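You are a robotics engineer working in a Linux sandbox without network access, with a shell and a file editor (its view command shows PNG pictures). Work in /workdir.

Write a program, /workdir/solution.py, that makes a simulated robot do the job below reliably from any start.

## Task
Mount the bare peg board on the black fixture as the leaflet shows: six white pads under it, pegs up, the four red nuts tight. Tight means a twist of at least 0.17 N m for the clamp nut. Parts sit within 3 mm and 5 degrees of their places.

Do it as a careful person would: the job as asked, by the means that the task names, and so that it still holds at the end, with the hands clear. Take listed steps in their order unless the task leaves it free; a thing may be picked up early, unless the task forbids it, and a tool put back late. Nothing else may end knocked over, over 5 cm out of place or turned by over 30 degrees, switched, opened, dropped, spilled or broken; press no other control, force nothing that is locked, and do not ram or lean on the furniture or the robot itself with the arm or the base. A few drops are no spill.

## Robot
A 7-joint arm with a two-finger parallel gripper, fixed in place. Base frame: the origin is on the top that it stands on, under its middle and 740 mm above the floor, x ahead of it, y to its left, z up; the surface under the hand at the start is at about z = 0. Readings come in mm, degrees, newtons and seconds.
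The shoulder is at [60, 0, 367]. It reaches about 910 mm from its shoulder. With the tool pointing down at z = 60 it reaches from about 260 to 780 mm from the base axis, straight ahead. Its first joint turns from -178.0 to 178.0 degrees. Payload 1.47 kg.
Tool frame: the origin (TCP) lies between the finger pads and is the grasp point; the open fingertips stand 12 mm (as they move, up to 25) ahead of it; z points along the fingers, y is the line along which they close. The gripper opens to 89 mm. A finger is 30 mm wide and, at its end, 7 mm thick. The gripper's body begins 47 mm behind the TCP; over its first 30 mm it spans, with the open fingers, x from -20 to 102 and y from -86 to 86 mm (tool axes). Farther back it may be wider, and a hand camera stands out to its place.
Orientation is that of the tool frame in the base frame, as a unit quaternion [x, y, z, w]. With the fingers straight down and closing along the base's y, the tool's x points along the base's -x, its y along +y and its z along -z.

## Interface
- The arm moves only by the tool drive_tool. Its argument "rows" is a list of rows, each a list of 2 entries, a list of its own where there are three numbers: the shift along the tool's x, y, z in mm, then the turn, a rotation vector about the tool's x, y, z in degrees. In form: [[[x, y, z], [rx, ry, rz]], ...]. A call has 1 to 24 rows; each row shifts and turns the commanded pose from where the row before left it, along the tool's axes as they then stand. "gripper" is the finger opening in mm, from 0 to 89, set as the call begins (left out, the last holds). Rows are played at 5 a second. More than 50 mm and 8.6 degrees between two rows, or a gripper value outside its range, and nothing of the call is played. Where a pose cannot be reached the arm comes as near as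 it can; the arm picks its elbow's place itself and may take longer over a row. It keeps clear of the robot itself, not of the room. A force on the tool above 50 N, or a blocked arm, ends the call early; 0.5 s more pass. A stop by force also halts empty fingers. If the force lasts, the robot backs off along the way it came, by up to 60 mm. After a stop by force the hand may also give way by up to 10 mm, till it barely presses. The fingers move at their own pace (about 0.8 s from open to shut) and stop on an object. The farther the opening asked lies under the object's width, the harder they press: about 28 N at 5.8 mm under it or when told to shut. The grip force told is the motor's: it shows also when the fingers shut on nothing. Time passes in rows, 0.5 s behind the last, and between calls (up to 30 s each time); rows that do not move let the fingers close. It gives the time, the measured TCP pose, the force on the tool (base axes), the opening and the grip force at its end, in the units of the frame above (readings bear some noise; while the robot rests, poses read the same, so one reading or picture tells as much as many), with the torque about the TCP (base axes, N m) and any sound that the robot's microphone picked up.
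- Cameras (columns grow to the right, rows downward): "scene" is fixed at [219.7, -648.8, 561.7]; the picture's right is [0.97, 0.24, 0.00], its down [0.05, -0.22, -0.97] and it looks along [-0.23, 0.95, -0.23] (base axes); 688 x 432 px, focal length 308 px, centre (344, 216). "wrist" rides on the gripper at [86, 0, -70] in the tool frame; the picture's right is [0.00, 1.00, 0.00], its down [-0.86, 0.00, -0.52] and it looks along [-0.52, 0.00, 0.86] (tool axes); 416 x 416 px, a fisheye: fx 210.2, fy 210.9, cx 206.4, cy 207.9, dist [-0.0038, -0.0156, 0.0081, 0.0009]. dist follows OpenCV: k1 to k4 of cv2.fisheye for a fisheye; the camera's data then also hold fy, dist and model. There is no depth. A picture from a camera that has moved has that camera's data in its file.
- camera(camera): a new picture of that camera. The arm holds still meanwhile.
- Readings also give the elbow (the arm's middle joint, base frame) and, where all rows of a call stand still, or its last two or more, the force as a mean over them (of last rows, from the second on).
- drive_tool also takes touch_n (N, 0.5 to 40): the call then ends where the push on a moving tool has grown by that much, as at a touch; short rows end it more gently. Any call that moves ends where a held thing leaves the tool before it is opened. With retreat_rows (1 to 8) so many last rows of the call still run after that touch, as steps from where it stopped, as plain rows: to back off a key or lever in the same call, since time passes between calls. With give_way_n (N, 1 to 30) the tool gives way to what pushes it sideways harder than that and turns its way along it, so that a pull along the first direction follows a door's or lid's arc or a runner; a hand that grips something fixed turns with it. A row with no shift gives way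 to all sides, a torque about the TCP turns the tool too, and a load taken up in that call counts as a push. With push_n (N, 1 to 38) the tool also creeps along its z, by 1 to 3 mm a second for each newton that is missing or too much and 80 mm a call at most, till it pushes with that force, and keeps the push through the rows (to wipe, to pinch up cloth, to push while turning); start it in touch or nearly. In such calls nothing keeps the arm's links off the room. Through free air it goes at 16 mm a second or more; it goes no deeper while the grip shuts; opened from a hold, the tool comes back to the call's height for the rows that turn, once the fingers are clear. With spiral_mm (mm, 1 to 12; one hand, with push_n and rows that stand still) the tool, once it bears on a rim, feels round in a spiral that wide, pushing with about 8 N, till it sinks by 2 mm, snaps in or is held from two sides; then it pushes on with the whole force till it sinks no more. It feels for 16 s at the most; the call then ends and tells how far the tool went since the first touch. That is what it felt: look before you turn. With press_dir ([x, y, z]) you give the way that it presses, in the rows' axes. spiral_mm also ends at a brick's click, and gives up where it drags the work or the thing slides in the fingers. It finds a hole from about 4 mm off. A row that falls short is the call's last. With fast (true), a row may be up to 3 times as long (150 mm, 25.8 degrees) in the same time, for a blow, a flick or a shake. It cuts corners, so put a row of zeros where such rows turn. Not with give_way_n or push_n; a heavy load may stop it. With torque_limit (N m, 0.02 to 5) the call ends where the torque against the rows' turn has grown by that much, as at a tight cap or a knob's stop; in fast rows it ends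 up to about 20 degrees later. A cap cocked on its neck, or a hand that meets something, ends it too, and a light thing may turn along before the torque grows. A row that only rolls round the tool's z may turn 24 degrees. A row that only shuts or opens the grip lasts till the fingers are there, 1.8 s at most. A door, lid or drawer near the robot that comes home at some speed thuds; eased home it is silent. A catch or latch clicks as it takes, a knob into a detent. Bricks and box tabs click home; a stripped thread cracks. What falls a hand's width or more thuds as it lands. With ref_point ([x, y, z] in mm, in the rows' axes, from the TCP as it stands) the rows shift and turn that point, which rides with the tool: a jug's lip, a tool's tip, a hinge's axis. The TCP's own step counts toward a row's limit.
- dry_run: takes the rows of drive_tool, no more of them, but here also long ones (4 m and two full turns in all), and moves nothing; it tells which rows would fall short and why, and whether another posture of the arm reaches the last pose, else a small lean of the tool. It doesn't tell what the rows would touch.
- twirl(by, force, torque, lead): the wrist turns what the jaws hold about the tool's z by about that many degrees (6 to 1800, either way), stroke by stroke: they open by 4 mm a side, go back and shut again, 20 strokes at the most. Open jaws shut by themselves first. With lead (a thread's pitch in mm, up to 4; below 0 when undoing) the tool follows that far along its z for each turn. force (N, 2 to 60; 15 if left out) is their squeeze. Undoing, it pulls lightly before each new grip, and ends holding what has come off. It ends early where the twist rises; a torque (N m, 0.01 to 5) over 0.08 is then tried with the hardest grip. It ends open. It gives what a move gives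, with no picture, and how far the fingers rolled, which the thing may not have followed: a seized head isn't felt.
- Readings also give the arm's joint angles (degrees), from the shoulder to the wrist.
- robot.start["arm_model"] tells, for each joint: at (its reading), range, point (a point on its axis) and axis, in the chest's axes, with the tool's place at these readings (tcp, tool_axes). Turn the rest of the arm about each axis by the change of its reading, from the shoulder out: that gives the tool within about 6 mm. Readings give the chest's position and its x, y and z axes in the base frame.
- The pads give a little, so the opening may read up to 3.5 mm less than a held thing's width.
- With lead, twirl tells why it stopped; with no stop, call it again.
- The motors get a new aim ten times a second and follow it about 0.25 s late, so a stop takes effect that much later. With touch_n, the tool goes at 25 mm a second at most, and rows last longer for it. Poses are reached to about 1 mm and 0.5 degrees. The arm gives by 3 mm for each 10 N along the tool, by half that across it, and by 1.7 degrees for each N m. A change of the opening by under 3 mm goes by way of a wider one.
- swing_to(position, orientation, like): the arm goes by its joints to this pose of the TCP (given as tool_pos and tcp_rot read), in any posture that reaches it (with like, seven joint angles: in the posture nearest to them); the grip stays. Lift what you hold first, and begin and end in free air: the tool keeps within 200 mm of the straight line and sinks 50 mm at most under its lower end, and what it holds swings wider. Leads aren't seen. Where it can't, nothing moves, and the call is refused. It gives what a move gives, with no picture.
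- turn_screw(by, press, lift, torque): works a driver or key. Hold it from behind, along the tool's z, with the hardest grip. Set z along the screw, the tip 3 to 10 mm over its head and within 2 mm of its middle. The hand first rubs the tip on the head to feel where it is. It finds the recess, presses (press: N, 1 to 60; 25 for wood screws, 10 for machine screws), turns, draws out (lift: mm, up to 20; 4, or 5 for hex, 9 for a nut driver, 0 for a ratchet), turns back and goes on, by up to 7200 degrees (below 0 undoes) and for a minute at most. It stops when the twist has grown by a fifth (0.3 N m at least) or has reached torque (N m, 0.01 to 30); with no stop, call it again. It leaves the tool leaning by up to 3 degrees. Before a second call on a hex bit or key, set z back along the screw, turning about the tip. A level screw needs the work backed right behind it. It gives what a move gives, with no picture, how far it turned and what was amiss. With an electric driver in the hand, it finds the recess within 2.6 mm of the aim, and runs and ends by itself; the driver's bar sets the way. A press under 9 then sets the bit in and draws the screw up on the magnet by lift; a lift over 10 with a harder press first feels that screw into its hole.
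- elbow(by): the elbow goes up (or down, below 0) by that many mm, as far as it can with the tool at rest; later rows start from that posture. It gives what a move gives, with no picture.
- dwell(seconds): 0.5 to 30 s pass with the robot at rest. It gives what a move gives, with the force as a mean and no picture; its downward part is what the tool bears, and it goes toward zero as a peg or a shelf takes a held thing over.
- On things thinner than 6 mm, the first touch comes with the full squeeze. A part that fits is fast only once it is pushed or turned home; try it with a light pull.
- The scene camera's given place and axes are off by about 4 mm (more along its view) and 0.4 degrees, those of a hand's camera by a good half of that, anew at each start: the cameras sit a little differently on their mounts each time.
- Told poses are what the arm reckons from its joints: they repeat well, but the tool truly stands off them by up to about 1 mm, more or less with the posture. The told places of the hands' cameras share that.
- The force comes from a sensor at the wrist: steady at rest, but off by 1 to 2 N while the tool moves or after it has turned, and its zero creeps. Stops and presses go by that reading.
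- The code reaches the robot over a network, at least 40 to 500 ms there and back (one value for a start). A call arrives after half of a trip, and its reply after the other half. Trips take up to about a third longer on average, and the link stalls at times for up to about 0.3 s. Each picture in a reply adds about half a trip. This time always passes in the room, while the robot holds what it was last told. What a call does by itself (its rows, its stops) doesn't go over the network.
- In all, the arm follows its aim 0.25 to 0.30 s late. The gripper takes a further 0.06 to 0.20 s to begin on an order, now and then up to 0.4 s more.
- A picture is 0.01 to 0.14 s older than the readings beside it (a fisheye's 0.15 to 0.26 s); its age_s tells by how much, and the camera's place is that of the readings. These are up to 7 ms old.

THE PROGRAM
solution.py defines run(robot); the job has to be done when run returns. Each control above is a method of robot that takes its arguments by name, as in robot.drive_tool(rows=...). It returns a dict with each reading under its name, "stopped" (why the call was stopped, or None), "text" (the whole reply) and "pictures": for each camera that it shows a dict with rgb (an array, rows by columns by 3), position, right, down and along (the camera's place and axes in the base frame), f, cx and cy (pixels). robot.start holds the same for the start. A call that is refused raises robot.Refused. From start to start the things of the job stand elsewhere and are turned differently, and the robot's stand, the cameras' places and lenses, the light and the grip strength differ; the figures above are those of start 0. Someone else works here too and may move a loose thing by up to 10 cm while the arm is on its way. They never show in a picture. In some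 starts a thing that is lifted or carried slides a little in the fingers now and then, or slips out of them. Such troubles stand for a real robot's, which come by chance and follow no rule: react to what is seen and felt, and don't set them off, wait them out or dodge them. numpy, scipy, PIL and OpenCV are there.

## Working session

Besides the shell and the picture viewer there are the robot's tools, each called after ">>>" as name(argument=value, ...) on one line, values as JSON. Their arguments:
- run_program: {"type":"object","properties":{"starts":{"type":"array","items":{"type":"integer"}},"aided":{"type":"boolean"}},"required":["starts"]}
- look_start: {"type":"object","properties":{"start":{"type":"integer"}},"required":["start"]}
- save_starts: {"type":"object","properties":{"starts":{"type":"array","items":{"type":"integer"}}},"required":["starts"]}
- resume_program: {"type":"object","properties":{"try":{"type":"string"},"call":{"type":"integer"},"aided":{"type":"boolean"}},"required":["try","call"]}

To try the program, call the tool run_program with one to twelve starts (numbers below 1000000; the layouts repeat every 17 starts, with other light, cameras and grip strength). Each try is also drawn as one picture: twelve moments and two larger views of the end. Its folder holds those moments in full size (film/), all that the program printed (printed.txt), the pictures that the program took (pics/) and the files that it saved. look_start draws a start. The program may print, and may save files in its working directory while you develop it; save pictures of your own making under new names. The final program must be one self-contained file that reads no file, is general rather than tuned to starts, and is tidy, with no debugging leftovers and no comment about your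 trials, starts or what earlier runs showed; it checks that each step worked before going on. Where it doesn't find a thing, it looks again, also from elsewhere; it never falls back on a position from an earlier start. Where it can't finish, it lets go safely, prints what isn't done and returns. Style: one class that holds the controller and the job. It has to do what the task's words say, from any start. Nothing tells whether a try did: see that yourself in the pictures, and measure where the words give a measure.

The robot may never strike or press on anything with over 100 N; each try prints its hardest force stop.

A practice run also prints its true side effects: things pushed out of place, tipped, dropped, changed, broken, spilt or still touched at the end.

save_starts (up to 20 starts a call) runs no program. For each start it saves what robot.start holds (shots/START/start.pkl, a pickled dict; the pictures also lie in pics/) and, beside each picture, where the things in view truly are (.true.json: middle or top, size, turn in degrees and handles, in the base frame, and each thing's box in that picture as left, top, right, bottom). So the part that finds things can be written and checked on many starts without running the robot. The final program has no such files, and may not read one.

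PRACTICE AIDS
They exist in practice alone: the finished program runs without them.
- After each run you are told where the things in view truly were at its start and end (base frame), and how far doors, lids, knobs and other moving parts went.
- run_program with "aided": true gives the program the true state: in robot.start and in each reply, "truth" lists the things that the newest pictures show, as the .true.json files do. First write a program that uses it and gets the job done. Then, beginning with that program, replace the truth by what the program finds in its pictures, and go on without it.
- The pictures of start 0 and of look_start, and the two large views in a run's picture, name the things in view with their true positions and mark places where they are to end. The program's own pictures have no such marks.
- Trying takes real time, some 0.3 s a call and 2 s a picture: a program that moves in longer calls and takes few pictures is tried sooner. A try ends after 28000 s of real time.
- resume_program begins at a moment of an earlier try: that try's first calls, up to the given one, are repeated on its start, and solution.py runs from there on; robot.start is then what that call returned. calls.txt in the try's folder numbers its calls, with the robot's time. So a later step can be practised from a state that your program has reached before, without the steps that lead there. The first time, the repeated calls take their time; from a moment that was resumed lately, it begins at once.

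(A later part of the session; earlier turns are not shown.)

View /workdir/runs/014_start15/film.png

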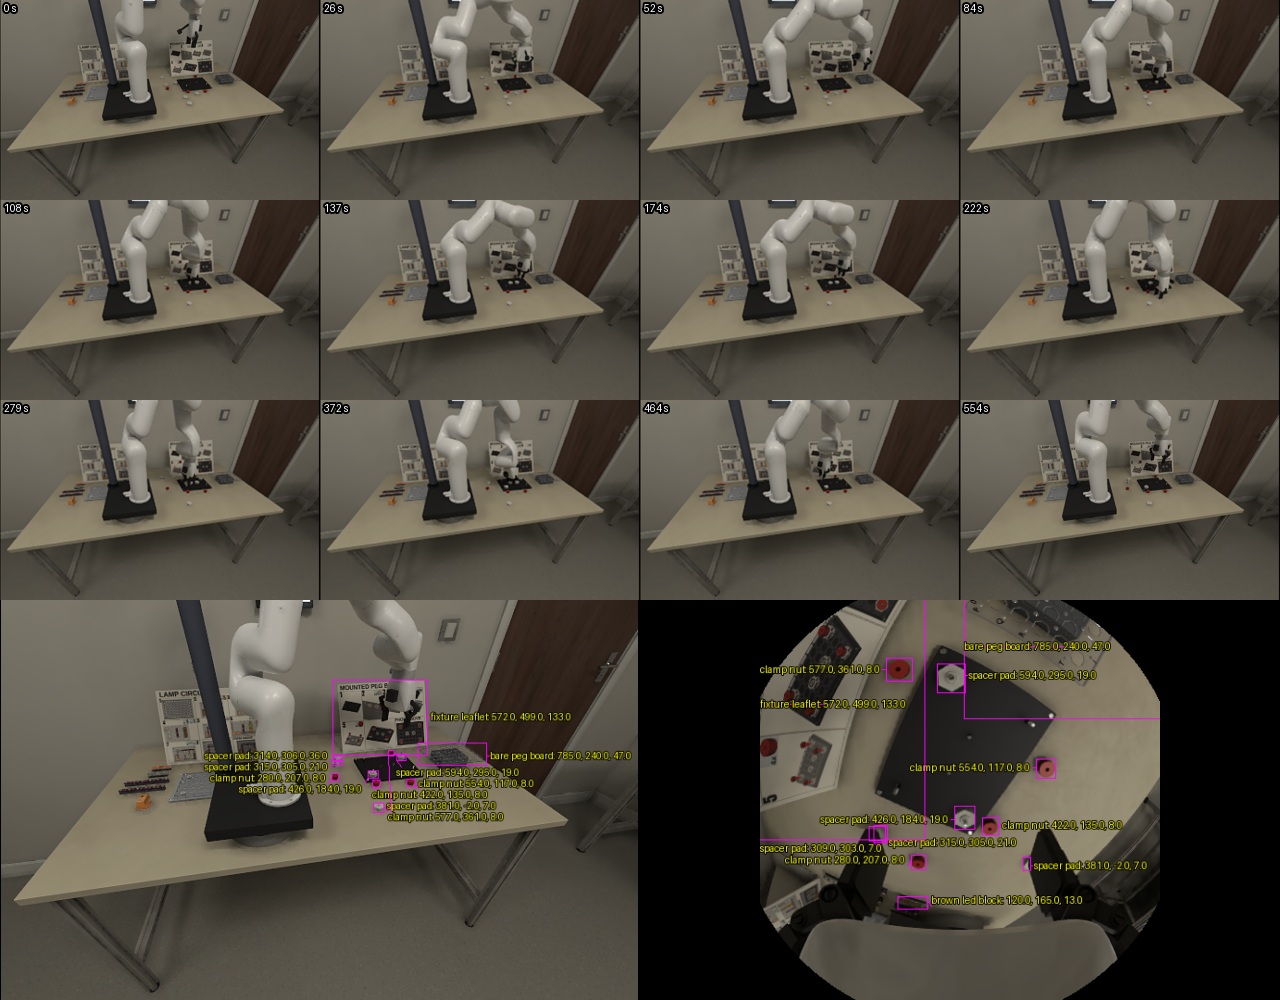

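```bash
cd /workdir; wc -l dev/prog.py; sed -n 1,420p dev/prog.py
```

```text
1160 dev/prog.py
"""Mount the peg board on its fixture: two middle pads, four corner pads, the board, four tight nuts.

Lengths are in mm and angles in degrees. A stance is (x, y, z, heading, lean, roll) of the TCP: the heading
is the side on which the hand camera stands, and a positive lean points the fingers toward that side.
"""
from itertools import product
from types import SimpleNamespace as Record

import cv2
import numpy as np
from scipy.ndimage import gaussian_filter1d
from scipy.optimize import least_squares, minimize
from scipy.spatial.transform import Rotation

# The kit. Heights are above the table, places are in the plate's frame.
PLATE, BLOCK, BOARD = (236, 176, 12), (118, 88, 45), (223, 167)
PINS, PIN_TOP = [(28, 0), (-28, 0)], 23.3
STUDS, STUD_TOP = [(84, 56), (-84, -56), (-84, 56), (84, -56)], 38.7
THREAD_START, THREAD_PITCH, NUT_TORQUE = 32.5, 1.0, 0.25
FACE_ON_BLOCK, FACE_SEATED, BOARD_GRIP = 47.5, 26.0, 38.0
PAD = Record(name="pad", radius=18, height=14, grip=31.0, hole=15.2, tip_height=2.0)
NUT = Record(name="nut", radius=12.5, height=16, grip=23.4, hole=16.7, tip_height=5.5)

# The robot.
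SHOULDER = np.array([60.0, 0.0, 367.0])
CAMERA = np.array([86.0, 0.0, -70.0])
SIGHT = np.array([-0.174, 0.0, 0.985])
WIDE, HIGH = 89, 345
STILL = [[0, 0, 0], [0, 0, 0]]
UP = np.array([0.0, 0.0, 1.0])

# The chart of unknown obstacles: its cell size, its half width and the heights of its layers.
CELL, EXTENT, LAYERS = 4, 640, np.arange(26, 300, 17)


def wrap(angle, period=360):
    return (angle + period / 2) % period - period / 2


def length(vectors):
    return np.linalg.norm(vectors, axis=-1)


def unit(vectors):
    return vectors / (length(vectors)[..., None] + 1e-9)


def near(first, second):
    """Whether two sightings are of the same part."""
    return length(first - second) < 20


def turn(vector):
    return cv2.Rodrigues(np.radians(np.array(vector, float)))[0]


def spin(angle):
    return turn(UP * angle)


def circle(count):
    angles = (np.arange(count) + 0.5) * 2 * np.pi / count
    return np.stack([np.cos(angles), np.sin(angles), 0 * angles], -1)


def grid(centre, axes, half, step):
    """Points on a rectangle spanned by the first two axes."""
    x, y = np.meshgrid(*[np.arange(-h, h + step / 2, step) for h in half])
    return centre + x[..., None] * axes[:, 0] + y[..., None] * axes[:, 1]


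def outline(size, step, gap):
    """Points along a rectangle's sides, with their outward normals."""
    points, normals = [], []
    for side in range(4):
        out, along, _ = spin(90 * side).T
        half = size[1 - side % 2] / 2 - gap
        points += [out * size[side % 2] / 2 + along * s for s in np.arange(-half, half + 1, step)]
        normals += [out] * (len(points) - len(normals))
    return np.array(points), np.array(normals)


def axes_of(stance):
    return Rotation.from_euler("ZYX", stance[..., 3:] * [1, -1, 1], degrees=True).as_matrix() * [1, -1, -1]


def stance_of(position, axes):
    return np.r_[position, Rotation.from_matrix(axes * [1, -1, -1]).as_euler("ZYX", degrees=True) * [1, -1, 1]]


def azimuth(point):
    return np.degrees(np.arctan2(point[..., 1] - SHOULDER[1], point[..., 0] - SHOULDER[0]))


def shifted(stance, shift):
    return stance + np.concatenate([shift, np.zeros_like(shift)], -1)


def backed(stance, distance):
    return shifted(stance, -distance * axes_of(stance)[..., 2])


def between(start, goal, pace):
    """Stances from start to goal that keep the wrist from winding round."""
    first, last = (np.r_[s[:3], wrap(s[3] - azimuth(s)), s[4:]] for s in (start, goal))
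    count = max(1, int(np.ceil(length(last[:3] - first[:3]) / pace)))
    while True:
        stances = np.linspace(first, last, count + 1)
        stances[:, 3] += azimuth(stances)
        if length(wrap(np.diff(stances[:, 3:], axis=0))).max() < 7:
            return stances[1:]
        count += 1


def strain(stances):
    """How far the last joint is turned at each stance; infinite where the arm does not reach it."""
    axes = axes_of(stances)
    pointing = axes[..., 2]
    flange = stances[..., :3] - 247 * pointing - SHOULDER
    offset = radial = unit(flange * [1, 1, 0])
    for _ in range(3):
        wrist = flange - 76 * offset
        span = length(wrist)
        at_wrist = np.arccos(np.clip((span ** 2 + 351 ** 2 - 298 ** 2) / (2 * 351 * span), -1, 1))
        slope = (np.arcsin(wrist[..., 2] / span) - at_wrist - np.radians(12.75))[..., None]
        forearm = np.cos(slope) * unit(wrist * [1, 1, 0]) + np.sin(slope) * UP
        offset = unit(forearm - pointing * np.sum(forearm * pointing, -1, keepdims=True))
        offset = offset * np.sign(np.sum(offset * radial, -1, keepdims=True))
    roll = np.degrees(np.arccos(np.clip(np.sum(offset * axes[..., 0], -1), -1, 1)))
    return np.where((span > 185) & (span < 638) & (roll < 160), roll, np.inf)


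def fingertip(width):
    """How far the fingertips stand ahead of the TCP at this opening."""
    return np.interp(width, [0, 15, 31, 40, 50, 60, 70, 89], [24.2, 25.2, 24.7, 24.1, 22.7, 21.1, 18.6, 12])


def hand_balls(width):
    """Balls (x, y, z, radius) in the tool frame that cover the hand, with a small margin."""
    tip, half = fingertip(width), width / 2
    side = [(x, half + y, tip - z, 2.5) for x, y, z in product(range(-14, 15, 7), (1, 6), (1, 10, 20))]
    side += [(x, half + 8, tip - 32, 10) for x in (-7, 7)]
    side += [(0, half + 16, tip - 45, 16), (0, half + 28, -58, 17), (0, 50, -80, 17), (0, 24, -69, 25),
             (0, 18, -105, 40), (0, 10, -140, 42)]
    middle = [(0, 0, -69, 25), (0, 0, -180, 48), (0, 0, -220, 48), (0, 0, -270, 58), (-38, 0, -107, 29),
              (88, 0, -76, 26), (60, 0, -105, 14)]
    return np.vstack([side, np.array(side) * [1, -1, 1, 1], middle])


def solid(centre, yaw, size, bottom, top, corner=0):
    """An upright prism over a rectangle with rounded corners."""
    return Record(centre=np.array(centre[:2], float), axes=spin(yaw)[:2, :2], corner=corner,
                  half=np.array(size[:2]) / 2 - corner, bottom=bottom, top=top)


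def post(centre, radius, bottom, top):
    return solid(centre, 0, (2 * radius, 2 * radius), bottom, top, radius)


def distance(points, solids):
    """Distance from each point to the nearest solid, negative inside."""
    nearest = np.full(points.shape[:-1], np.inf)
    for body in solids:
        over = np.abs((points[..., :2] - body.centre) @ body.axes) - body.half
        side = length(np.maximum(over, 0)) + np.minimum(over.max(-1), 0) - body.corner
        rise = np.maximum(points[..., 2] - body.top, body.bottom - points[..., 2])
        gap = np.hypot(np.maximum(side, 0), np.maximum(rise, 0)) + np.minimum(np.maximum(side, rise), 0)
        nearest = np.minimum(nearest, gap)
    return nearest


def in_sight(eye, points, solids, margin):
    """Whether the lines from the points to the eye pass the solids."""
    steps = np.minimum(np.geomspace(3, 300, 18), length(eye - points)[..., None])
    rays = points[..., None, :] + steps[..., None] * unit(eye - points)[..., None, :]
    return distance(rays, solids).min(-1) > margin


def project(view, points):
    picture, local = view.picture, (points - view.eye) @ view.axes
    radius = length(local[..., :2]) + 1e-9
    angle = np.arctan2(radius, local[..., 2])
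    if picture.get("model") == "fisheye":
        angle = np.minimum(angle, 1.5)
        scale = angle * np.polyval([*picture["dist"][::-1], 1], angle ** 2) / radius
    else:
        scale = np.tan(np.minimum(angle, 1.5)) / radius
    focal = [picture["f"], picture.get("fy", picture["f"])]
    return local[..., :2] * scale[..., None] * focal + [picture["cx"], picture["cy"]]


def sample(image, pixels, mode=cv2.INTER_LINEAR):
    shape = pixels.shape[:-1]
    table = pixels.astype(np.float32).reshape(shape[0] if len(shape) > 1 else 1, -1, 2)
    return cv2.remap(np.asarray(image, np.float32), table, None, mode).reshape(shape + image.shape[2:])


def ring_mean(image, inner, outer, step):
    """Mean of an image over a ring (or a disc) round each of its points."""
    reach = step * (outer // step + 1)
    radius = length(grid(0, np.eye(3), (reach, reach), step))
    kernel = np.clip((outer - radius) / step + 0.5, 0, 1)
    if inner:
        kernel *= np.clip((radius - inner) / step + 0.5, 0, 1)
    return cv2.filter2D(image, -1, np.float32(kernel / kernel.sum()), borderType=cv2.BORDER_CONSTANT)


def peak(image):
    return np.unravel_index(image.argmax(), image.shape)


def dark_rectangles(view, size, centre, half, step):
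    """Evenly dark tops of this size with brighter surroundings, as (score, centre, yaw), best first."""
    def box_mean(image, box, shift=(0, 0)):
        kernel = tuple(int(side / step) | 1 for side in box)
        weight = cv2.blur(valid, kernel)
        mean = np.where(weight > 0.4, cv2.blur(image * valid, kernel) / np.maximum(weight, 0.4), np.nan)
        return np.roll(mean, [-round(s / step) for s in shift], (1, 0))

    long, short, top = size
    found = []
    for yaw in range(0, 180, 5):
        points = grid(np.r_[centre[:2], top], spin(yaw), (half, half), step)
        pixels = project(view, points)
        light, valid = np.log(sample(view.grey, pixels) + 8), sample(view.valid, pixels)
        inside, squares = (box_mean(light ** power, (long - 16, short - 16)) for power in (1, 2))
        sides = [box_mean(light, (20, short), (sign * (long / 2 + 22), 0)) for sign in (-1, 1)]
        sides += [box_mean(light, (long, 20), (0, sign * (short / 2 + 22))) for sign in (-1, 1)]
        contrast = np.nan_to_num(np.array(sides) - inside, nan=0.3)
        spread = np.sqrt(np.maximum(squares - inside ** 2, 0))
        score = np.nan_to_num((contrast.min(0) + contrast.mean(0)) / 2 - 1.5 * spread, nan=-9)
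        for _ in range(4):
            best = peak(score)
            found.append((score[best], points[best], yaw))
            score[length(points - points[best]) < short] = -9
    distinct = []
    for entry in sorted(found, key=lambda entry: -entry[0]):
        if all(length(entry[1] - other[1]) > short for other in distinct):
            distinct.append(entry)
    return distinct[:4]


def dark_edges(view, points, normals, reach):
    """Where a dark thing ends near these points of its outline: pixels, directions, and which are sound."""
    pixels = project(view, points)
    along = unit(project(view, points + np.cross(UP, normals)) - pixels)
    across = along[:, ::-1] * [1, -1]
    across *= np.sign(np.sum((project(view, points + normals) - pixels) * across, 1, keepdims=True))
    steps = np.arange(-reach, reach + 0.1, 0.25)
    strips = (pixels[:, None, None] + steps[:, None, None] * across[:, None, None]
              + np.arange(-2, 3)[:, None] * along[:, None, None])
    profile = sample(view.grey, strips, cv2.INTER_CUBIC).mean(2)
    valid = sample(view.valid, strips).min(2) > 0.9
    slope = 4 * gaussian_filter1d(profile, 2.5, axis=1, order=1)
    strength = valid * slope / (np.maximum(profile, 0) + 10)
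    row, last = np.arange(len(points)), len(steps) - 1
    at = np.clip(strength.argmax(1), 1, last - 1)
    for _ in range(8):
        at = np.clip(at - 1 + np.argmax([slope[row, at + k] for k in (-1, 0, 1)], 0), 1, last - 1)
    before, top, after = (slope[row, at + k] for k in (-1, 0, 1))
    offset = steps[at] + 0.25 * np.clip((before - after) / np.minimum(2 * (before - 2 * top + after), -1e-6), -1, 1)
    sound = (strength[row, at] > 0.08) & (at > 1) & (at < last - 1)
    sound &= valid[row, np.minimum(at + 6, last)] & valid[row, np.maximum(at - 6, 0)]
    return pixels + offset[:, None] * across, across, sound


def dark_hole(view, centre, axes, reach):
    """The middle of a part's bore near centre, in the plane of the first two axes, and its contrast."""
    points = grid(centre, axes, (reach + 8, reach + 8), 0.25)
    red = sample(view.rgb[..., 0], project(view, points))
    rim = ring_mean(red, 4.8, 7, 0.25)
    contrast = np.where(length(points - centre) > reach, -1, (rim - ring_mean(red, 0, 2.8, 0.25)) / (rim + 5))
    return points[peak(contrast)], contrast.max()


def hexagon(view, centre):
    """The direction in which a pad's flats face, and how clearly it shows."""
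    normals = circle(360)
    step = max(1.0, 0.8 * length(view.eye - centre) / view.picture["f"])
    points = (centre + normals[:, None, None] * (PAD.grip / 2 + np.array([-step, step]))[:, None, None]
              + np.cross(UP, normals)[:, None, None] * np.linspace(-7, 7, 9)[:, None])
    pixels = project(view, points)
    light, pale = (-np.diff(sample(image, pixels).mean(2))[:, 0] for image in (np.log(view.grey + 8), view.pale))
    sixfold = np.mean((np.abs(light) + 3 * pale) * (normals[:, 0] + 1j * normals[:, 1]) ** 6)
    return np.degrees(np.angle(sixfold)) / 6, abs(sixfold)


def board_marks():
    """Points of the clear board that catch the light: the rims of its holes, its pegs and its edge."""
    holes = grid(0, np.eye(3), (84, 56), 28).reshape(-1, 1, 3)
    octagon = np.array([spin(angle) @ [10, y, 0] for angle in range(0, 360, 45) for y in (-2.6, 0, 2.6)])
    pegs = grid(2.5 * UP, np.eye(3), (98, 70), 28).reshape(-1, 1, 3)
    edge = outline(np.array(BOARD) - 2, 2, 6)[0] - UP
    return np.vstack([(holes + octagon).reshape(-1, 3), (pegs + circle(4)).reshape(-1, 3), edge])


MARKS = board_marks()


def match_board(view, centre, axes, reach):
    """Slide the board's pattern over one plane: (score, centre, axes) of the best place."""
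    pattern = np.zeros((121, 161), np.float32)
    np.add.at(pattern, tuple(np.round(MARKS[:, 1::-1] / 1.5 + [60, 80]).astype(int).T), 1 / len(MARKS))
    points = grid(centre, axes, (120 + reach, 90 + reach), 1.5)
    glints = sample(view.glints, project(view, points))
    score = cv2.matchTemplate(glints, cv2.GaussianBlur(pattern, (0, 0), 0.8), cv2.TM_CCORR)
    row, column = peak(score)
    return score.max(), points[row + 60, column + 80], axes


def fit_board(view, centre, axes):
    """Refine the board's pose in all six ways."""
    def pose(change):
        change = change * [1, 1, 2, 1, 1, 0.6]
        return centre + change[:3], turn(change[3:]) @ axes

    def cost(change):
        middle, frame = pose(change)
        return -sample(glints, project(view, MARKS @ frame.T + middle), cv2.INTER_CUBIC).mean()

    best = np.zeros(6)
    for blur in (2.0, 0.7):
        glints = cv2.GaussianBlur(view.glints, (0, 0), blur)
        simplex = best + blur * np.vstack([np.zeros(6), np.eye(6)])
        best = minimize(cost, best, method="Nelder-Mead",
                        options=dict(initial_simplex=simplex, xatol=0.03, fatol=1e-4, maxfev=600)).x
    middle, frame = pose(best)
    return Record(centre=middle, axes=frame, score=-cost(best))


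def yaw_of(axes):
    return np.degrees(np.arctan2(axes[1, 0], axes[0, 0]))


class PegBoardJob:
    """The arm's controller, what it knows of the table, and the steps of the leaflet."""

    def __init__(self, robot):
        self.robot = robot
        self.held = None
        self.mount = np.zeros(6)
        self.tint = self.plate = self.board = self.block = self.clutter = None
        self.views, self.loose, self.traces = [], [], []
        self.pads, self.nuts = [], []
        self.read(robot.start)

    def run(self):
        steps = {"finding the kit": self.survey, "the six pads": self.mount_pads, "the board": self.mount_board,
                 "the four nuts": self.mount_nuts, "the last check": self.check_result}
        try:
            for name, step in list(steps.items()):
                step()
                del steps[name]
            print("The board is mounted and its four nuts are tight.")
        except (RuntimeError, self.robot.Refused) as trouble:
            print(f"Not done: {', '.join(steps)} ({trouble}).")
        self.leave()

    # Moving

    def read(self, reply):
        """Take over a reply's readings and return why the call was stopped."""
        self.reply, self.width = reply, reply["width"]
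        self.position = np.array(reply["tool_pos"], float)
        self.axes = Rotation.from_quat(reply["tcp_rot"]).as_matrix()
        self.stance = stance_of(self.position, self.axes)
        if self.held and ("held thing left" in (reply["stopped"] or "") or self.width < self.held.grip - 5):
            self.held = None
        return reply["stopped"]

    def rows(self, stances):
        rows, position, axes = [], self.position, self.axes
        for stance in stances:
            ahead = axes_of(stance)
            rows.append([((stance[:3] - position) @ axes).tolist(),
                         Rotation.from_matrix(axes.T @ ahead).as_rotvec(degrees=True).tolist()])
            position, axes = stance[:3], ahead
        return rows

    def follow(self, corners, pace, **options):
        """Drive through the corners at pace mm a row, pausing at each; tell whether the arm arrived."""
        stances = []
        for start, goal in zip([self.stance, *corners], corners):
            if np.abs(wrap(goal - start, 3600)).max() > 0.01:
                stances += [*between(start, goal, pace), goal]
        for first in range(0, len(stances), 24):
            part = stances[first:first + 24]
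            stopped = self.read(self.robot.drive_tool(rows=self.rows(part), **options))
            askew = Rotation.from_matrix(self.axes.T @ axes_of(part[-1])).magnitude() > np.radians(1.5)
            if stopped or askew or length(self.position - part[-1][:3]) > 6:
                return False
        return True

    def settle(self, goal):
        """Take out the last fraction of a millimetre."""
        for _ in range(3):
            if length(self.position[:2] - goal[:2]) > 0.35 or abs(self.position[2] - goal[2]) > 1:
                self.follow([goal], 10)

    def lower(self, height, touch, pace=1.4):
        """Go straight down to this height or until the hand is pushed back."""
        return self.follow([np.r_[self.stance[:2], height, self.stance[3:]]], pace, touch_n=touch)

    def grip(self, width):
        self.read(self.robot.drive_tool(rows=[STILL] * 5, gripper=width))

    def release(self, width):
        """Open the fingers and draw them back."""
        self.held = None
        self.grip(width)
        self.follow([backed(self.stance, 35)], 12)

    def rehearse(self, stances):
        """Whether the arm, in its present posture, can go through these stances."""
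        picks = np.linspace(len(stances) - 1, 0, min(24, len(stances))).astype(int)[::-1]
        return "would fall short" not in self.robot.dry_run(rows=self.rows(stances[picks]))

    def routes(self, goal, width):
        """Clear ways to a goal, lowest first: back out, cross (directly or over the plate), go in."""
        for height in (55, 70, 85, 100, 125, 160, 200, 260, HIGH):
```

```bash
cd /workdir; sed -n 420,800p dev/prog.py
```

```text
        for height in (55, 70, 85, 100, 125, 160, 200, 260, HIGH):
            out, over = (backed(s, max(0, height - s[2]) / -axes_of(s)[2, 2]) for s in (self.stance, goal))
            hub = np.r_[self.plate.centre[:2], height, azimuth(self.plate.centre), 0, 0]
            for corners in ([out, over], [out, hub, over]):
                crossing = np.vstack([between(a, b, 10) for a, b in zip(corners, corners[1:])])
                stances = np.vstack([crossing, between(over, goal, 10)])
                gaps = self.clearance(stances, width)
                least = min(5, gaps[-1] - 0.5) if over[2] == goal[2] else 5
                if gaps[:len(crossing)].min() > least and gaps.min() > -0.5 and np.isfinite(strain(stances[3:])).all():
                    yield corners + [goal], np.vstack([between(self.stance, out, 30), stances])

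    def travel(self, goal, width=None, onward=None):
        """Go to a stance from which the arm can also reach onward; tell whether it arrived."""
        if self.held is None and max(abs(self.reply["joint angles"][k]) for k in (2, 4)) > 60 and abs(goal[4]) < 15:
            self.unwind()
        for _, (corners, stances) in zip(range(3), self.routes(goal, width or self.width)):
            if self.rehearse(stances if onward is None else np.vstack([stances, onward])):
                options = {} if self.held else dict(gripper=width or self.width)
                return self.follow(corners, 28 if self.held else 42, **options)
        return False

    def swing_over(self, point):
        """Rise above everything, then bring the camera over a point with the arm in its plain posture."""
        self.follow([np.r_[self.position[:2], HIGH, self.stance[3:]]], 42)
        heading = azimuth(point)
        axes = axes_of(np.array([0, 0, 0, heading, 10, 0]))
        position = np.r_[point[:2] - (axes @ CAMERA)[:2], HIGH]
        try:
            return not self.read(self.robot.swing_to(
                position=position.tolist(), orientation=Rotation.from_matrix(axes).as_quat().tolist(),
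                like=[float(heading), 0, 0, 125, 0, 55, 0]))
        except self.robot.Refused:
            return False

    def unwind(self):
        """Bring a wound-up arm back to its plain posture."""
        hub = np.r_[self.plate.centre[:2], 200, azimuth(self.plate.centre), 0, 0]
        for corners, _ in self.routes(hub, self.width):
            self.follow(corners, 42)
            self.swing_over(self.plate.centre)
            break

    def leave(self):
        """Put down whatever is held and take the hand out of the way."""
        if self.held and not (self.held.kind and self.set_aside()):
            self.lower(fingertip(self.width), 3, 2)
        if self.held:
            self.release(self.width + 6)
        if self.clutter is not None and self.position[2] < 150:
            self.travel(np.r_[self.plate.centre[:2], 200, azimuth(self.plate.centre), 0, 0], WIDE)

    # What stands where

    def at(self, place, height):
        """A place of the plate in the base frame."""
        return np.r_[(self.plate.centre + spin(self.plate.yaw) @ [*place, 0])[:2], height]

    def fittings(self):
        """The robot's foot and the kit, without the loose parts."""
        solids = [solid((0, 45), 0, (274, 350), 58, 100), post(SHOULDER, 66, 0, 420), post((-103, 175), 45, 0, 900),
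                  solid(self.plate.centre, self.plate.yaw, PLATE, 0, PLATE[2])]
        solids += [post(self.at(place, 0), 3, 0, PIN_TOP if place in PINS else STUD_TOP) for place in PINS + STUDS]
        solids += [post(self.at(place, 0), PAD.radius, 0, PLATE[2] + PAD.height) for place in self.pads]
        solids += [post(self.at(place, 0), NUT.radius, 0, FACE_SEATED + NUT.height) for place in self.nuts]
        if self.block:
            solids.append(self.block)
        if self.board and not (self.held and self.held.kind is None):
            sag = 4.5 + np.abs(self.board.axes[2, :2]) @ BOARD / 2
            face = self.board.centre[2]
            solids.append(solid(self.board.centre, yaw_of(self.board.axes), BOARD, face - sag, face + sag - 2))
        return solids

    def solids(self, without=None):
        return self.fittings() + [part.body for part in self.loose if part is not without]

    def cell(self, points):
        """Column and row of points in the chart."""
        return np.round((points[..., :2] - self.cells[0, 0, :2]) / CELL).astype(np.int32)

    def charted(self, layer, points):
        column, row = np.moveaxis(np.clip(self.cell(points), 0, len(self.cells) - 1), -1, 0)
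        return layer[..., row, column]

    def shadows(self, eye, solids):
        """The cells of the table that solids hide from an eye."""
        mask, ring = np.zeros(self.cells.shape[:2], np.uint8), circle(12)[:, :2]
        for body in solids:
            rim = body.centre + (np.sign(ring) * body.half + ring * (body.corner + 6 + eye[2] / 60)) @ body.axes.T
            heights = np.minimum([body.bottom, body.top], 0.9 * eye[2])
            cast = np.vstack([eye[:2] + (rim - eye[:2]) * eye[2] / (eye[2] - z) for z in heights])
            cv2.fillConvexPoly(mask, cv2.convexHull(self.cell(cast)), 1)
        return mask > 0

    def chart(self):
        """Chart as clutter all that is neither bare table nor a known thing.

        Small clutter counts as low. Wide clutter may be a leaning card or a wall, so it counts as rising
        steeply away from the plate.
        """
        bare, other, hidden = np.zeros((3, *self.cells.shape[:2]), bool)
        solids = self.fittings() + self.traces
        for view in self.views:
            shadow = self.shadows(view.eye, solids)
            bare |= view.bare
            other |= view.seen & ~shadow
            hidden |= shadow & view.seen
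        regions = cv2.connectedComponents(cv2.morphologyEx(np.uint8(bare | hidden & ~other), cv2.MORPH_CLOSE,
                                                           np.ones((3, 3))))[1]
        blocked = np.uint8((regions == 0) | (regions != self.charted(regions, self.plate.centre)))
        wide = cv2.morphologyEx(blocked, cv2.MORPH_OPEN, cv2.getStructuringElement(cv2.MORPH_ELLIPSE, (19, 19)))
        outward = unit(self.cells - self.plate.centre * [1, 1, 0])
        depth = sum(8.0 * self.charted(wide, self.cells - back * outward) for back in range(4, 140, 8))
        height = np.where(wide, 10 + 2 * depth, blocked)
        self.clutter = CELL * (np.array([cv2.distanceTransform(np.uint8(height <= floor), cv2.DIST_L2, 5)
                                         for floor in np.r_[0, LAYERS[:-1]]]) - 0.5)

    def clearance(self, stances, width, without=None):
        """The least gap between the hand, with its load, and everything else at each stance."""
        balls = np.vstack([hand_balls(width)] + ([self.held.balls] if self.held else []))
        points = stances[:, None, :3] + balls[:, :3] @ axes_of(stances).transpose(0, 2, 1)
        heights = points[..., 2]
        clutter = np.hypot(np.maximum(self.charted(self.clutter, points), 0),
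                           np.maximum(heights - LAYERS[:, None, None], 0)).min(0)
        table = np.where(balls[:, 3] > 9, heights, np.inf)
        return (np.min([distance(points, self.solids(without)), clutter, table], 0) - balls[:, 3]).min(1)

    # Seeing

    def view_from(self, picture):
        """A picture with its camera's pose and a mask of the pixels that the hand does not cover."""
        rgb = picture["rgb"].astype(np.float32)
        view = Record(picture=picture, rgb=rgb, grey=rgb.mean(2), valid=np.zeros(rgb.shape[:2], np.float32))
        view.valid[2:-2, 2:-2] = 1
        on_hand = picture.get("model") == "fisheye"
        if on_hand:
            row, column = np.indices(view.grey.shape)
            side = np.abs(column - picture["cx"])
            fingers = (row > 225) & (side > 0.92 * self.width - 14 - 0.12 * np.maximum(row - 240, 0))
            view.valid *= (np.hypot(side, row - picture["cy"]) < 222) & (row < 325) & ~fingers
        self.aim(view, self.mount * on_hand)
        return view

    @staticmethod
    def aim(view, mount):
        """Set a view's pose from the told one and a correction of the camera's mount."""
        axes = np.column_stack([view.picture[name] for name in ("right", "down", "along")])
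        view.eye, view.axes = view.picture["position"] + axes @ mount[:3], axes @ turn(mount[3:])

    def snap(self, camera="wrist"):
        self.read(self.robot.drive_tool(rows=[STILL]))
        view = self.view_from(self.robot.camera(camera=camera)["pictures"][camera])
        if self.tint is not None:
            self.develop(view)
        return view

    def develop(self, view):
        """Add colour measures that are taken against the table, so that neither light nor shadow counts."""
        def detail(image, size, scale):
            base = (cv2.medianBlur(np.uint8(np.clip(image * scale + 60, 0, 255)), size) - 59.5) / scale
            return image - base, base

        smooth = cv2.GaussianBlur(view.rgb, (0, 0), 0.7) + 4
        red, green, blue = np.moveaxis(np.log(smooth), -1, 0)
        view.pale, view.red = blue - (red + green) / 2, red - green
        if self.tint is None:
            points, normals = outline(PLATE, 4, 0)
            around = np.vstack([points + normals * gap for gap in (25, 45, 65)]) @ spin(self.plate.yaw).T
            pixels = project(view, around + self.plate.centre * [1, 1, 0])
            self.tint = [np.median(sample(image, pixels)[sample(view.valid, pixels) > 0.9])
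                         for image in (view.pale, view.red)]
        view.pale, view.red = view.pale - self.tint[0], view.red - self.tint[1]
        view.table = (np.abs(view.pale + 0.025) < 0.075) & (np.abs(view.red - 0.02) < 0.08) & (view.valid > 0)
        view.level = np.median(view.grey[view.table] if view.table.sum() > 2000 else view.grey)
        bluish = detail((smooth[..., 2] - np.exp(self.tint[0]) * smooth[..., :2].mean(2)) / view.level, 17, 600)[0]
        bright, ground = detail((smooth.mean(2) - 4) / view.level, 11, 120)
        view.glints = np.float32(view.valid * (np.clip(bluish / 0.035, -1, 1)
                                               + np.clip(bright / 0.06, -1, 1) * (ground < 0.65)))

    def spot(self, view, kind, floor=0):
        """The parts of one kind that lie flat at this height and show clearly in a view."""
        if kind is PAD:
            colour = (view.pale > 0.055) & (view.pale < 0.19) & (np.abs(view.red + 0.03) < 0.08)
            colour &= view.grey > (0.5 if floor else 0.25) * view.level
        else:
            colour = view.red > 0.45
        half = min(400, 1.7 * view.eye[2])
        points = grid(np.r_[view.eye[:2], floor + kind.height / 2], np.eye(3), (half, half), 2)
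        cover = sample(colour * view.valid, project(view, points))
        radius = kind.grip / 2 - 1.5
        blobs = ring_mean(cover, 0, radius + 5, 2) - 0.5 * ring_mean(cover, radius + 14, radius + 20, 2)
        tops = (blobs >= cv2.dilate(blobs, np.ones((11, 11)))) & (ring_mean(cover, 0, radius, 2) > 0.65)
        fittings, parts = self.fittings(), []
        for middle in points[tops & (blobs > 0.3) & (length(points - view.eye) < 430)]:
            centre, contrast = dark_hole(view, np.r_[middle[:2], floor + kind.hole], np.eye(3), 9)
            foot = np.r_[centre[:2], floor]
            if contrast < 0.25 or length(foot[:2] - middle[:2]) > 8.5 or abs(self.floor_at(foot) - floor) > 1:
                continue
            whole = sample(view.valid, project(view, centre + circle(12) * 9)).min() > 0.9
            if not whole or not in_sight(view.eye, centre, fittings, 2) or any(near(foot, p.foot) for p in parts):
                continue
            ring = middle + circle(36) * (radius + 17)
            pixels = project(view, ring)
            shown = (sample(view.valid, pixels) > 0.9) & in_sight(view.eye, ring * [1, 1, 0], fittings, 0)
            alone = 1 if floor else sample(view.table, pixels)[shown].sum() / max(shown.sum(), 10)
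            yaw, clarity = hexagon(view, foot + 12 * UP) if kind is PAD else (0, 1)
            if alone > 0.93 and clarity > 0.0125 or alone > 0.6 and clarity > 0.022 and contrast > 0.42:
                parts.append(Record(kind=kind, foot=foot, yaw=yaw, range=length(view.eye - centre), view=view,
                                    body=post(foot, kind.radius, floor, floor + kind.height), failed=[]))
        return parts

    def floor_at(self, point):
        """The height of what a part would lie on here."""
        above = np.r_[point[:2], 5]
        if distance(above, [solid(self.plate.centre, self.plate.yaw, PLATE, 0, 10)]) < 0:
            return FACE_SEATED + 2 if self.board.centre[2] < FACE_SEATED + 2 else PLATE[2]
        return BLOCK[2] if distance(above, [self.block]) < 0 else 0

    def note(self, view, floors=(0,)):
        """Enter what a view shows of the bare table and of the loose parts."""
        pixels = project(view, self.cells)
        steep = length(self.cells[..., :2] - view.eye[:2]) < (1.6 if view.eye[2] > HIGH else 0.9) * view.eye[2]
        view.seen = steep & (sample(view.valid, pixels) > 0.9)
        view.bare = view.seen & (cv2.morphologyEx(sample(view.table, pixels), cv2.MORPH_OPEN, np.ones((3, 3))) > 0.5)
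        self.views.append(view)
        if self.block is None:
            return
        for part in [part for kind in (PAD, NUT) for floor in floors for part in self.spot(view, kind, floor)]:
            same = [old for old in self.loose if near(old.foot, part.foot)]
            if not same or part.range < max(220, same[0].range):
                part.failed = same[0].failed if same else []
                self.loose = [old for old in self.loose if not near(old.foot, part.foot)] + [part]
                self.traces.append(part.body)
        for part in self.loose[:]:
            patch = project(view, part.foot + circle(8) * 7 + UP * part.kind.height / 2)
            if part.view is not view and sample(view.table, patch).mean() > 0.8:
                if length(view.eye - part.foot) < 300 and in_sight(view.eye, part.foot + 5 * UP, self.fittings(), 2):
                    self.forget(part)

    def forget(self, part):
        self.loose = [other for other in self.loose if other is not part]

    def look(self, floors=(0,)):
        view = self.snap()
        self.note(view, floors)
        self.chart()
        return view

    def stand_before(self, point, ranges, twist=None):
        """Bring the camera to where it sees a point well, with the hand turned near twist; tell if it got there."""
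        twist = wrap(self.stance[3] - azimuth(self.stance)) / 2 if twist is None else twist
        options = np.array(list(product(ranges, range(-150, 151, 30), (10, 25, 40, -5, -20))), float)
        stances = np.zeros((len(options), 6))
        stances[:, 3], stances[:, 4] = azimuth(point) + options[:, 1], options[:, 2]
        axes = axes_of(stances)
        eyes = point - options[:, :1] * (axes @ SIGHT)
        stances[:, :3] = eyes - axes @ CAMERA
        cost = np.abs(options - [ranges[0], twist, 10]) @ [0.5, 0.3, 1.5] + strain(stances) / 100
        cost[(self.clearance(stances, WIDE) < 10) | ~in_sight(eyes, point + 20 * UP, self.fittings(), 0)] = np.inf
        return any(self.travel(stances[k], WIDE) for k in np.argsort(cost)[:4] if np.isfinite(cost[k]))

    def fit_plate(self, views, reaches, free_mount):
        """Fit the plate's outline, and with it the camera's mount if free; None if the edges disagree."""
        def edge(state):
            frame = spin(state[8])
            return points @ frame.T + [state[6], state[7], state[9]], normals @ frame.T

        def errors(state):
            outer, gaps = edge(state)[0], []
            for view, (pixels, across, sound) in zip(views, found):
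                self.aim(view, state[:6])
                gaps.append((np.sum((project(view, outer) - pixels) * across, 1) + state[10])[sound])
            return np.concatenate(gaps + [0.7 * (state - prior) / spread])

        points, normals = outline(PLATE, 6, 12)
        state = np.r_[self.mount, self.plate.centre[:2], self.plate.yaw, PLATE[2], 0]
        prior = np.r_[self.mount * (not free_mount), state[6:]]
        spread = np.r_[np.repeat([8, 1.5], 3) if free_mount else [1e-3] * 6, 1e3, 1e3, 1e3, 1, 0.5]
        for reach in reaches:
            found = []
            for view in views:
                self.aim(view, state[:6])
                outer, outward = edge(state)
                pixels, across, sound = dark_edges(view, outer, outward, reach)
                found.append((pixels, across, sound & (np.sum((view.eye - outer) * outward, 1) < 0)))
            state = least_squares(errors, state, loss="soft_l1", f_scale=reach / 16, x_scale=np.minimum(spread, 1)).x
        gaps = errors(state)[:-len(state)]
        if len(gaps) < 40 * len(views) or np.median(np.abs(gaps)) > 0.6:
            return None
        return Record(centre=np.r_[state[6:8], PLATE[2]], yaw=state[8], mount=state[:6])

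    # Finding the kit

    def survey(self):
        """Find the plate, calibrate the camera on it, and find the board and the parts that show so far."""
        high = [self.find_plate()]
        self.cells = grid(self.plate.centre * [1, 1, 0], np.eye(3), (EXTENT, EXTENT), CELL)
        self.develop(high[0])
        self.chart()
        for twist in (120, -120):
            stance = np.array([0, 0, HIGH, azimuth(self.plate.centre) + twist, 10, 0])
            stance[:2] = (self.plate.centre - axes_of(stance) @ CAMERA)[:2]
            if self.travel(stance, WIDE):
                high.append(self.snap())
        self.calibrate(high)
        self.review(high)
        close = []
        for twist, place, span in ((-120, (40, -50), 225), (-60, (-70, 30), 185), (0, (70, 30), 200),
                                   (0, (-50, -55), 175), (60, (70, -50), 185), (120, (-60, 0), 225)):
            if self.stand_before(self.at(place, 0), (span, span + 35), twist):
                close.append(self.snap())
        if len(close) < 4:
            raise RuntimeError("too few views of the fixture")
        self.calibrate(close)
        self.review(high + close)
        self.find_board(high)
        self.review(high + close)

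    def find_plate(self):
        """Find the plate, look at it from above and return that view."""
        views = [self.view_from(picture) for picture in self.robot.start["pictures"].values()]
        for heading in (0, 60, -60, 120, -120, None):
            found = [entry for view in views for entry in dark_rectangles(view, PLATE, (250, 0), 750, 6)]
            for score, centre, _ in sorted(found, key=lambda entry: -entry[0])[:2]:
                if score > 0.45 and self.swing_over(centre):
                    self.grip(WIDE)
                    above = self.snap()
                    _, centre, yaw = dark_rectangles(above, PLATE, centre, 260, 4)[0]
                    self.plate = Record(centre=centre, yaw=yaw)
                    self.plate = self.fit_plate([above], (10, 4), False)
                    if self.plate:
                        return above
            if heading is not None and self.swing_over(SHOULDER + spin(heading) @ [400, 0, 0]):
                views = [self.snap("scene"), self.snap()]
        raise RuntimeError("the fixture is not to be seen")

    def calibrate(self, views):
        """Settle the plate's place and the camera's mount together."""
        plate = self.fit_plate(views, (14, 8, 4, 4), True)
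        if plate is None:
            raise RuntimeError("the views of the fixture disagree")
        self.plate, self.mount = plate, plate.mount

    def review(self, views):
        """Read these views anew with what is known now."""
        self.views = []
        for view in views:
            self.aim(view, self.mount)
            self.note(view)
        self.chart()

    def find_board(self, views):
        """Look closely at each dark block with table all round it until the board's pattern shows over one."""
        points = grid(np.r_[self.plate.centre[:2], 0.8 * BLOCK[2]], np.eye(3), (520, 520), 4)
        scores = []
        for view in views:
            pixels = project(view, points)
            dark = (view.pale > 0.12) & (view.grey < 0.75 * view.level)
            valid, dark, table = (sample(mask * view.valid, pixels) for mask in (1, dark, view.table))
            scores.append(ring_mean(dark, 0, 45, 4) * ring_mean(table, 100, 125, 4)
                          / np.maximum(ring_mean(valid, 100, 125, 4), 0.6))
        score = np.max(scores, 0) * (distance(points, self.fittings()) > 90)
        for _ in range(3):
            centre = np.r_[points[peak(score)][:2], FACE_ON_BLOCK]
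            score[length(points - centre) < 100] = 0
            if self.view_board(Record(centre=centre, axes=np.eye(3))):
                self.block = solid(self.board.centre, yaw_of(self.board.axes), np.add(BLOCK, 2), 0, BLOCK[2])
                return
        raise RuntimeError("the board is not to be seen")

    # Loose parts

    def grasps(self, part):
        """The best few ways to grip a part, as (cost, stance, opening)."""
        kind = part.kind
        skews = (0, -10, 10, -20, 20) if kind is PAD else (0, 15, 30, 45)
        options = np.array(list(product(range(30, 390, 60), skews, (0, 12, -12, 22, -22, 32, -32, 42, 52))), float)
        stances = np.zeros((len(options), 6))
        stances[:, 3], stances[:, 4] = part.yaw + options[:, 0] + options[:, 1], options[:, 2]
        axes, tip, lean = axes_of(stances), fingertip(kind.grip), np.radians(options[:, 2])
        contact = np.stack([-15 * np.clip(options[:, 2] / 35, -1, 1), 0 * lean, tip + 0 * lean], -1)
        stances[:, :2] = part.foot[:2] - np.einsum("nij,nj->ni", axes, contact)[:, :2]
```

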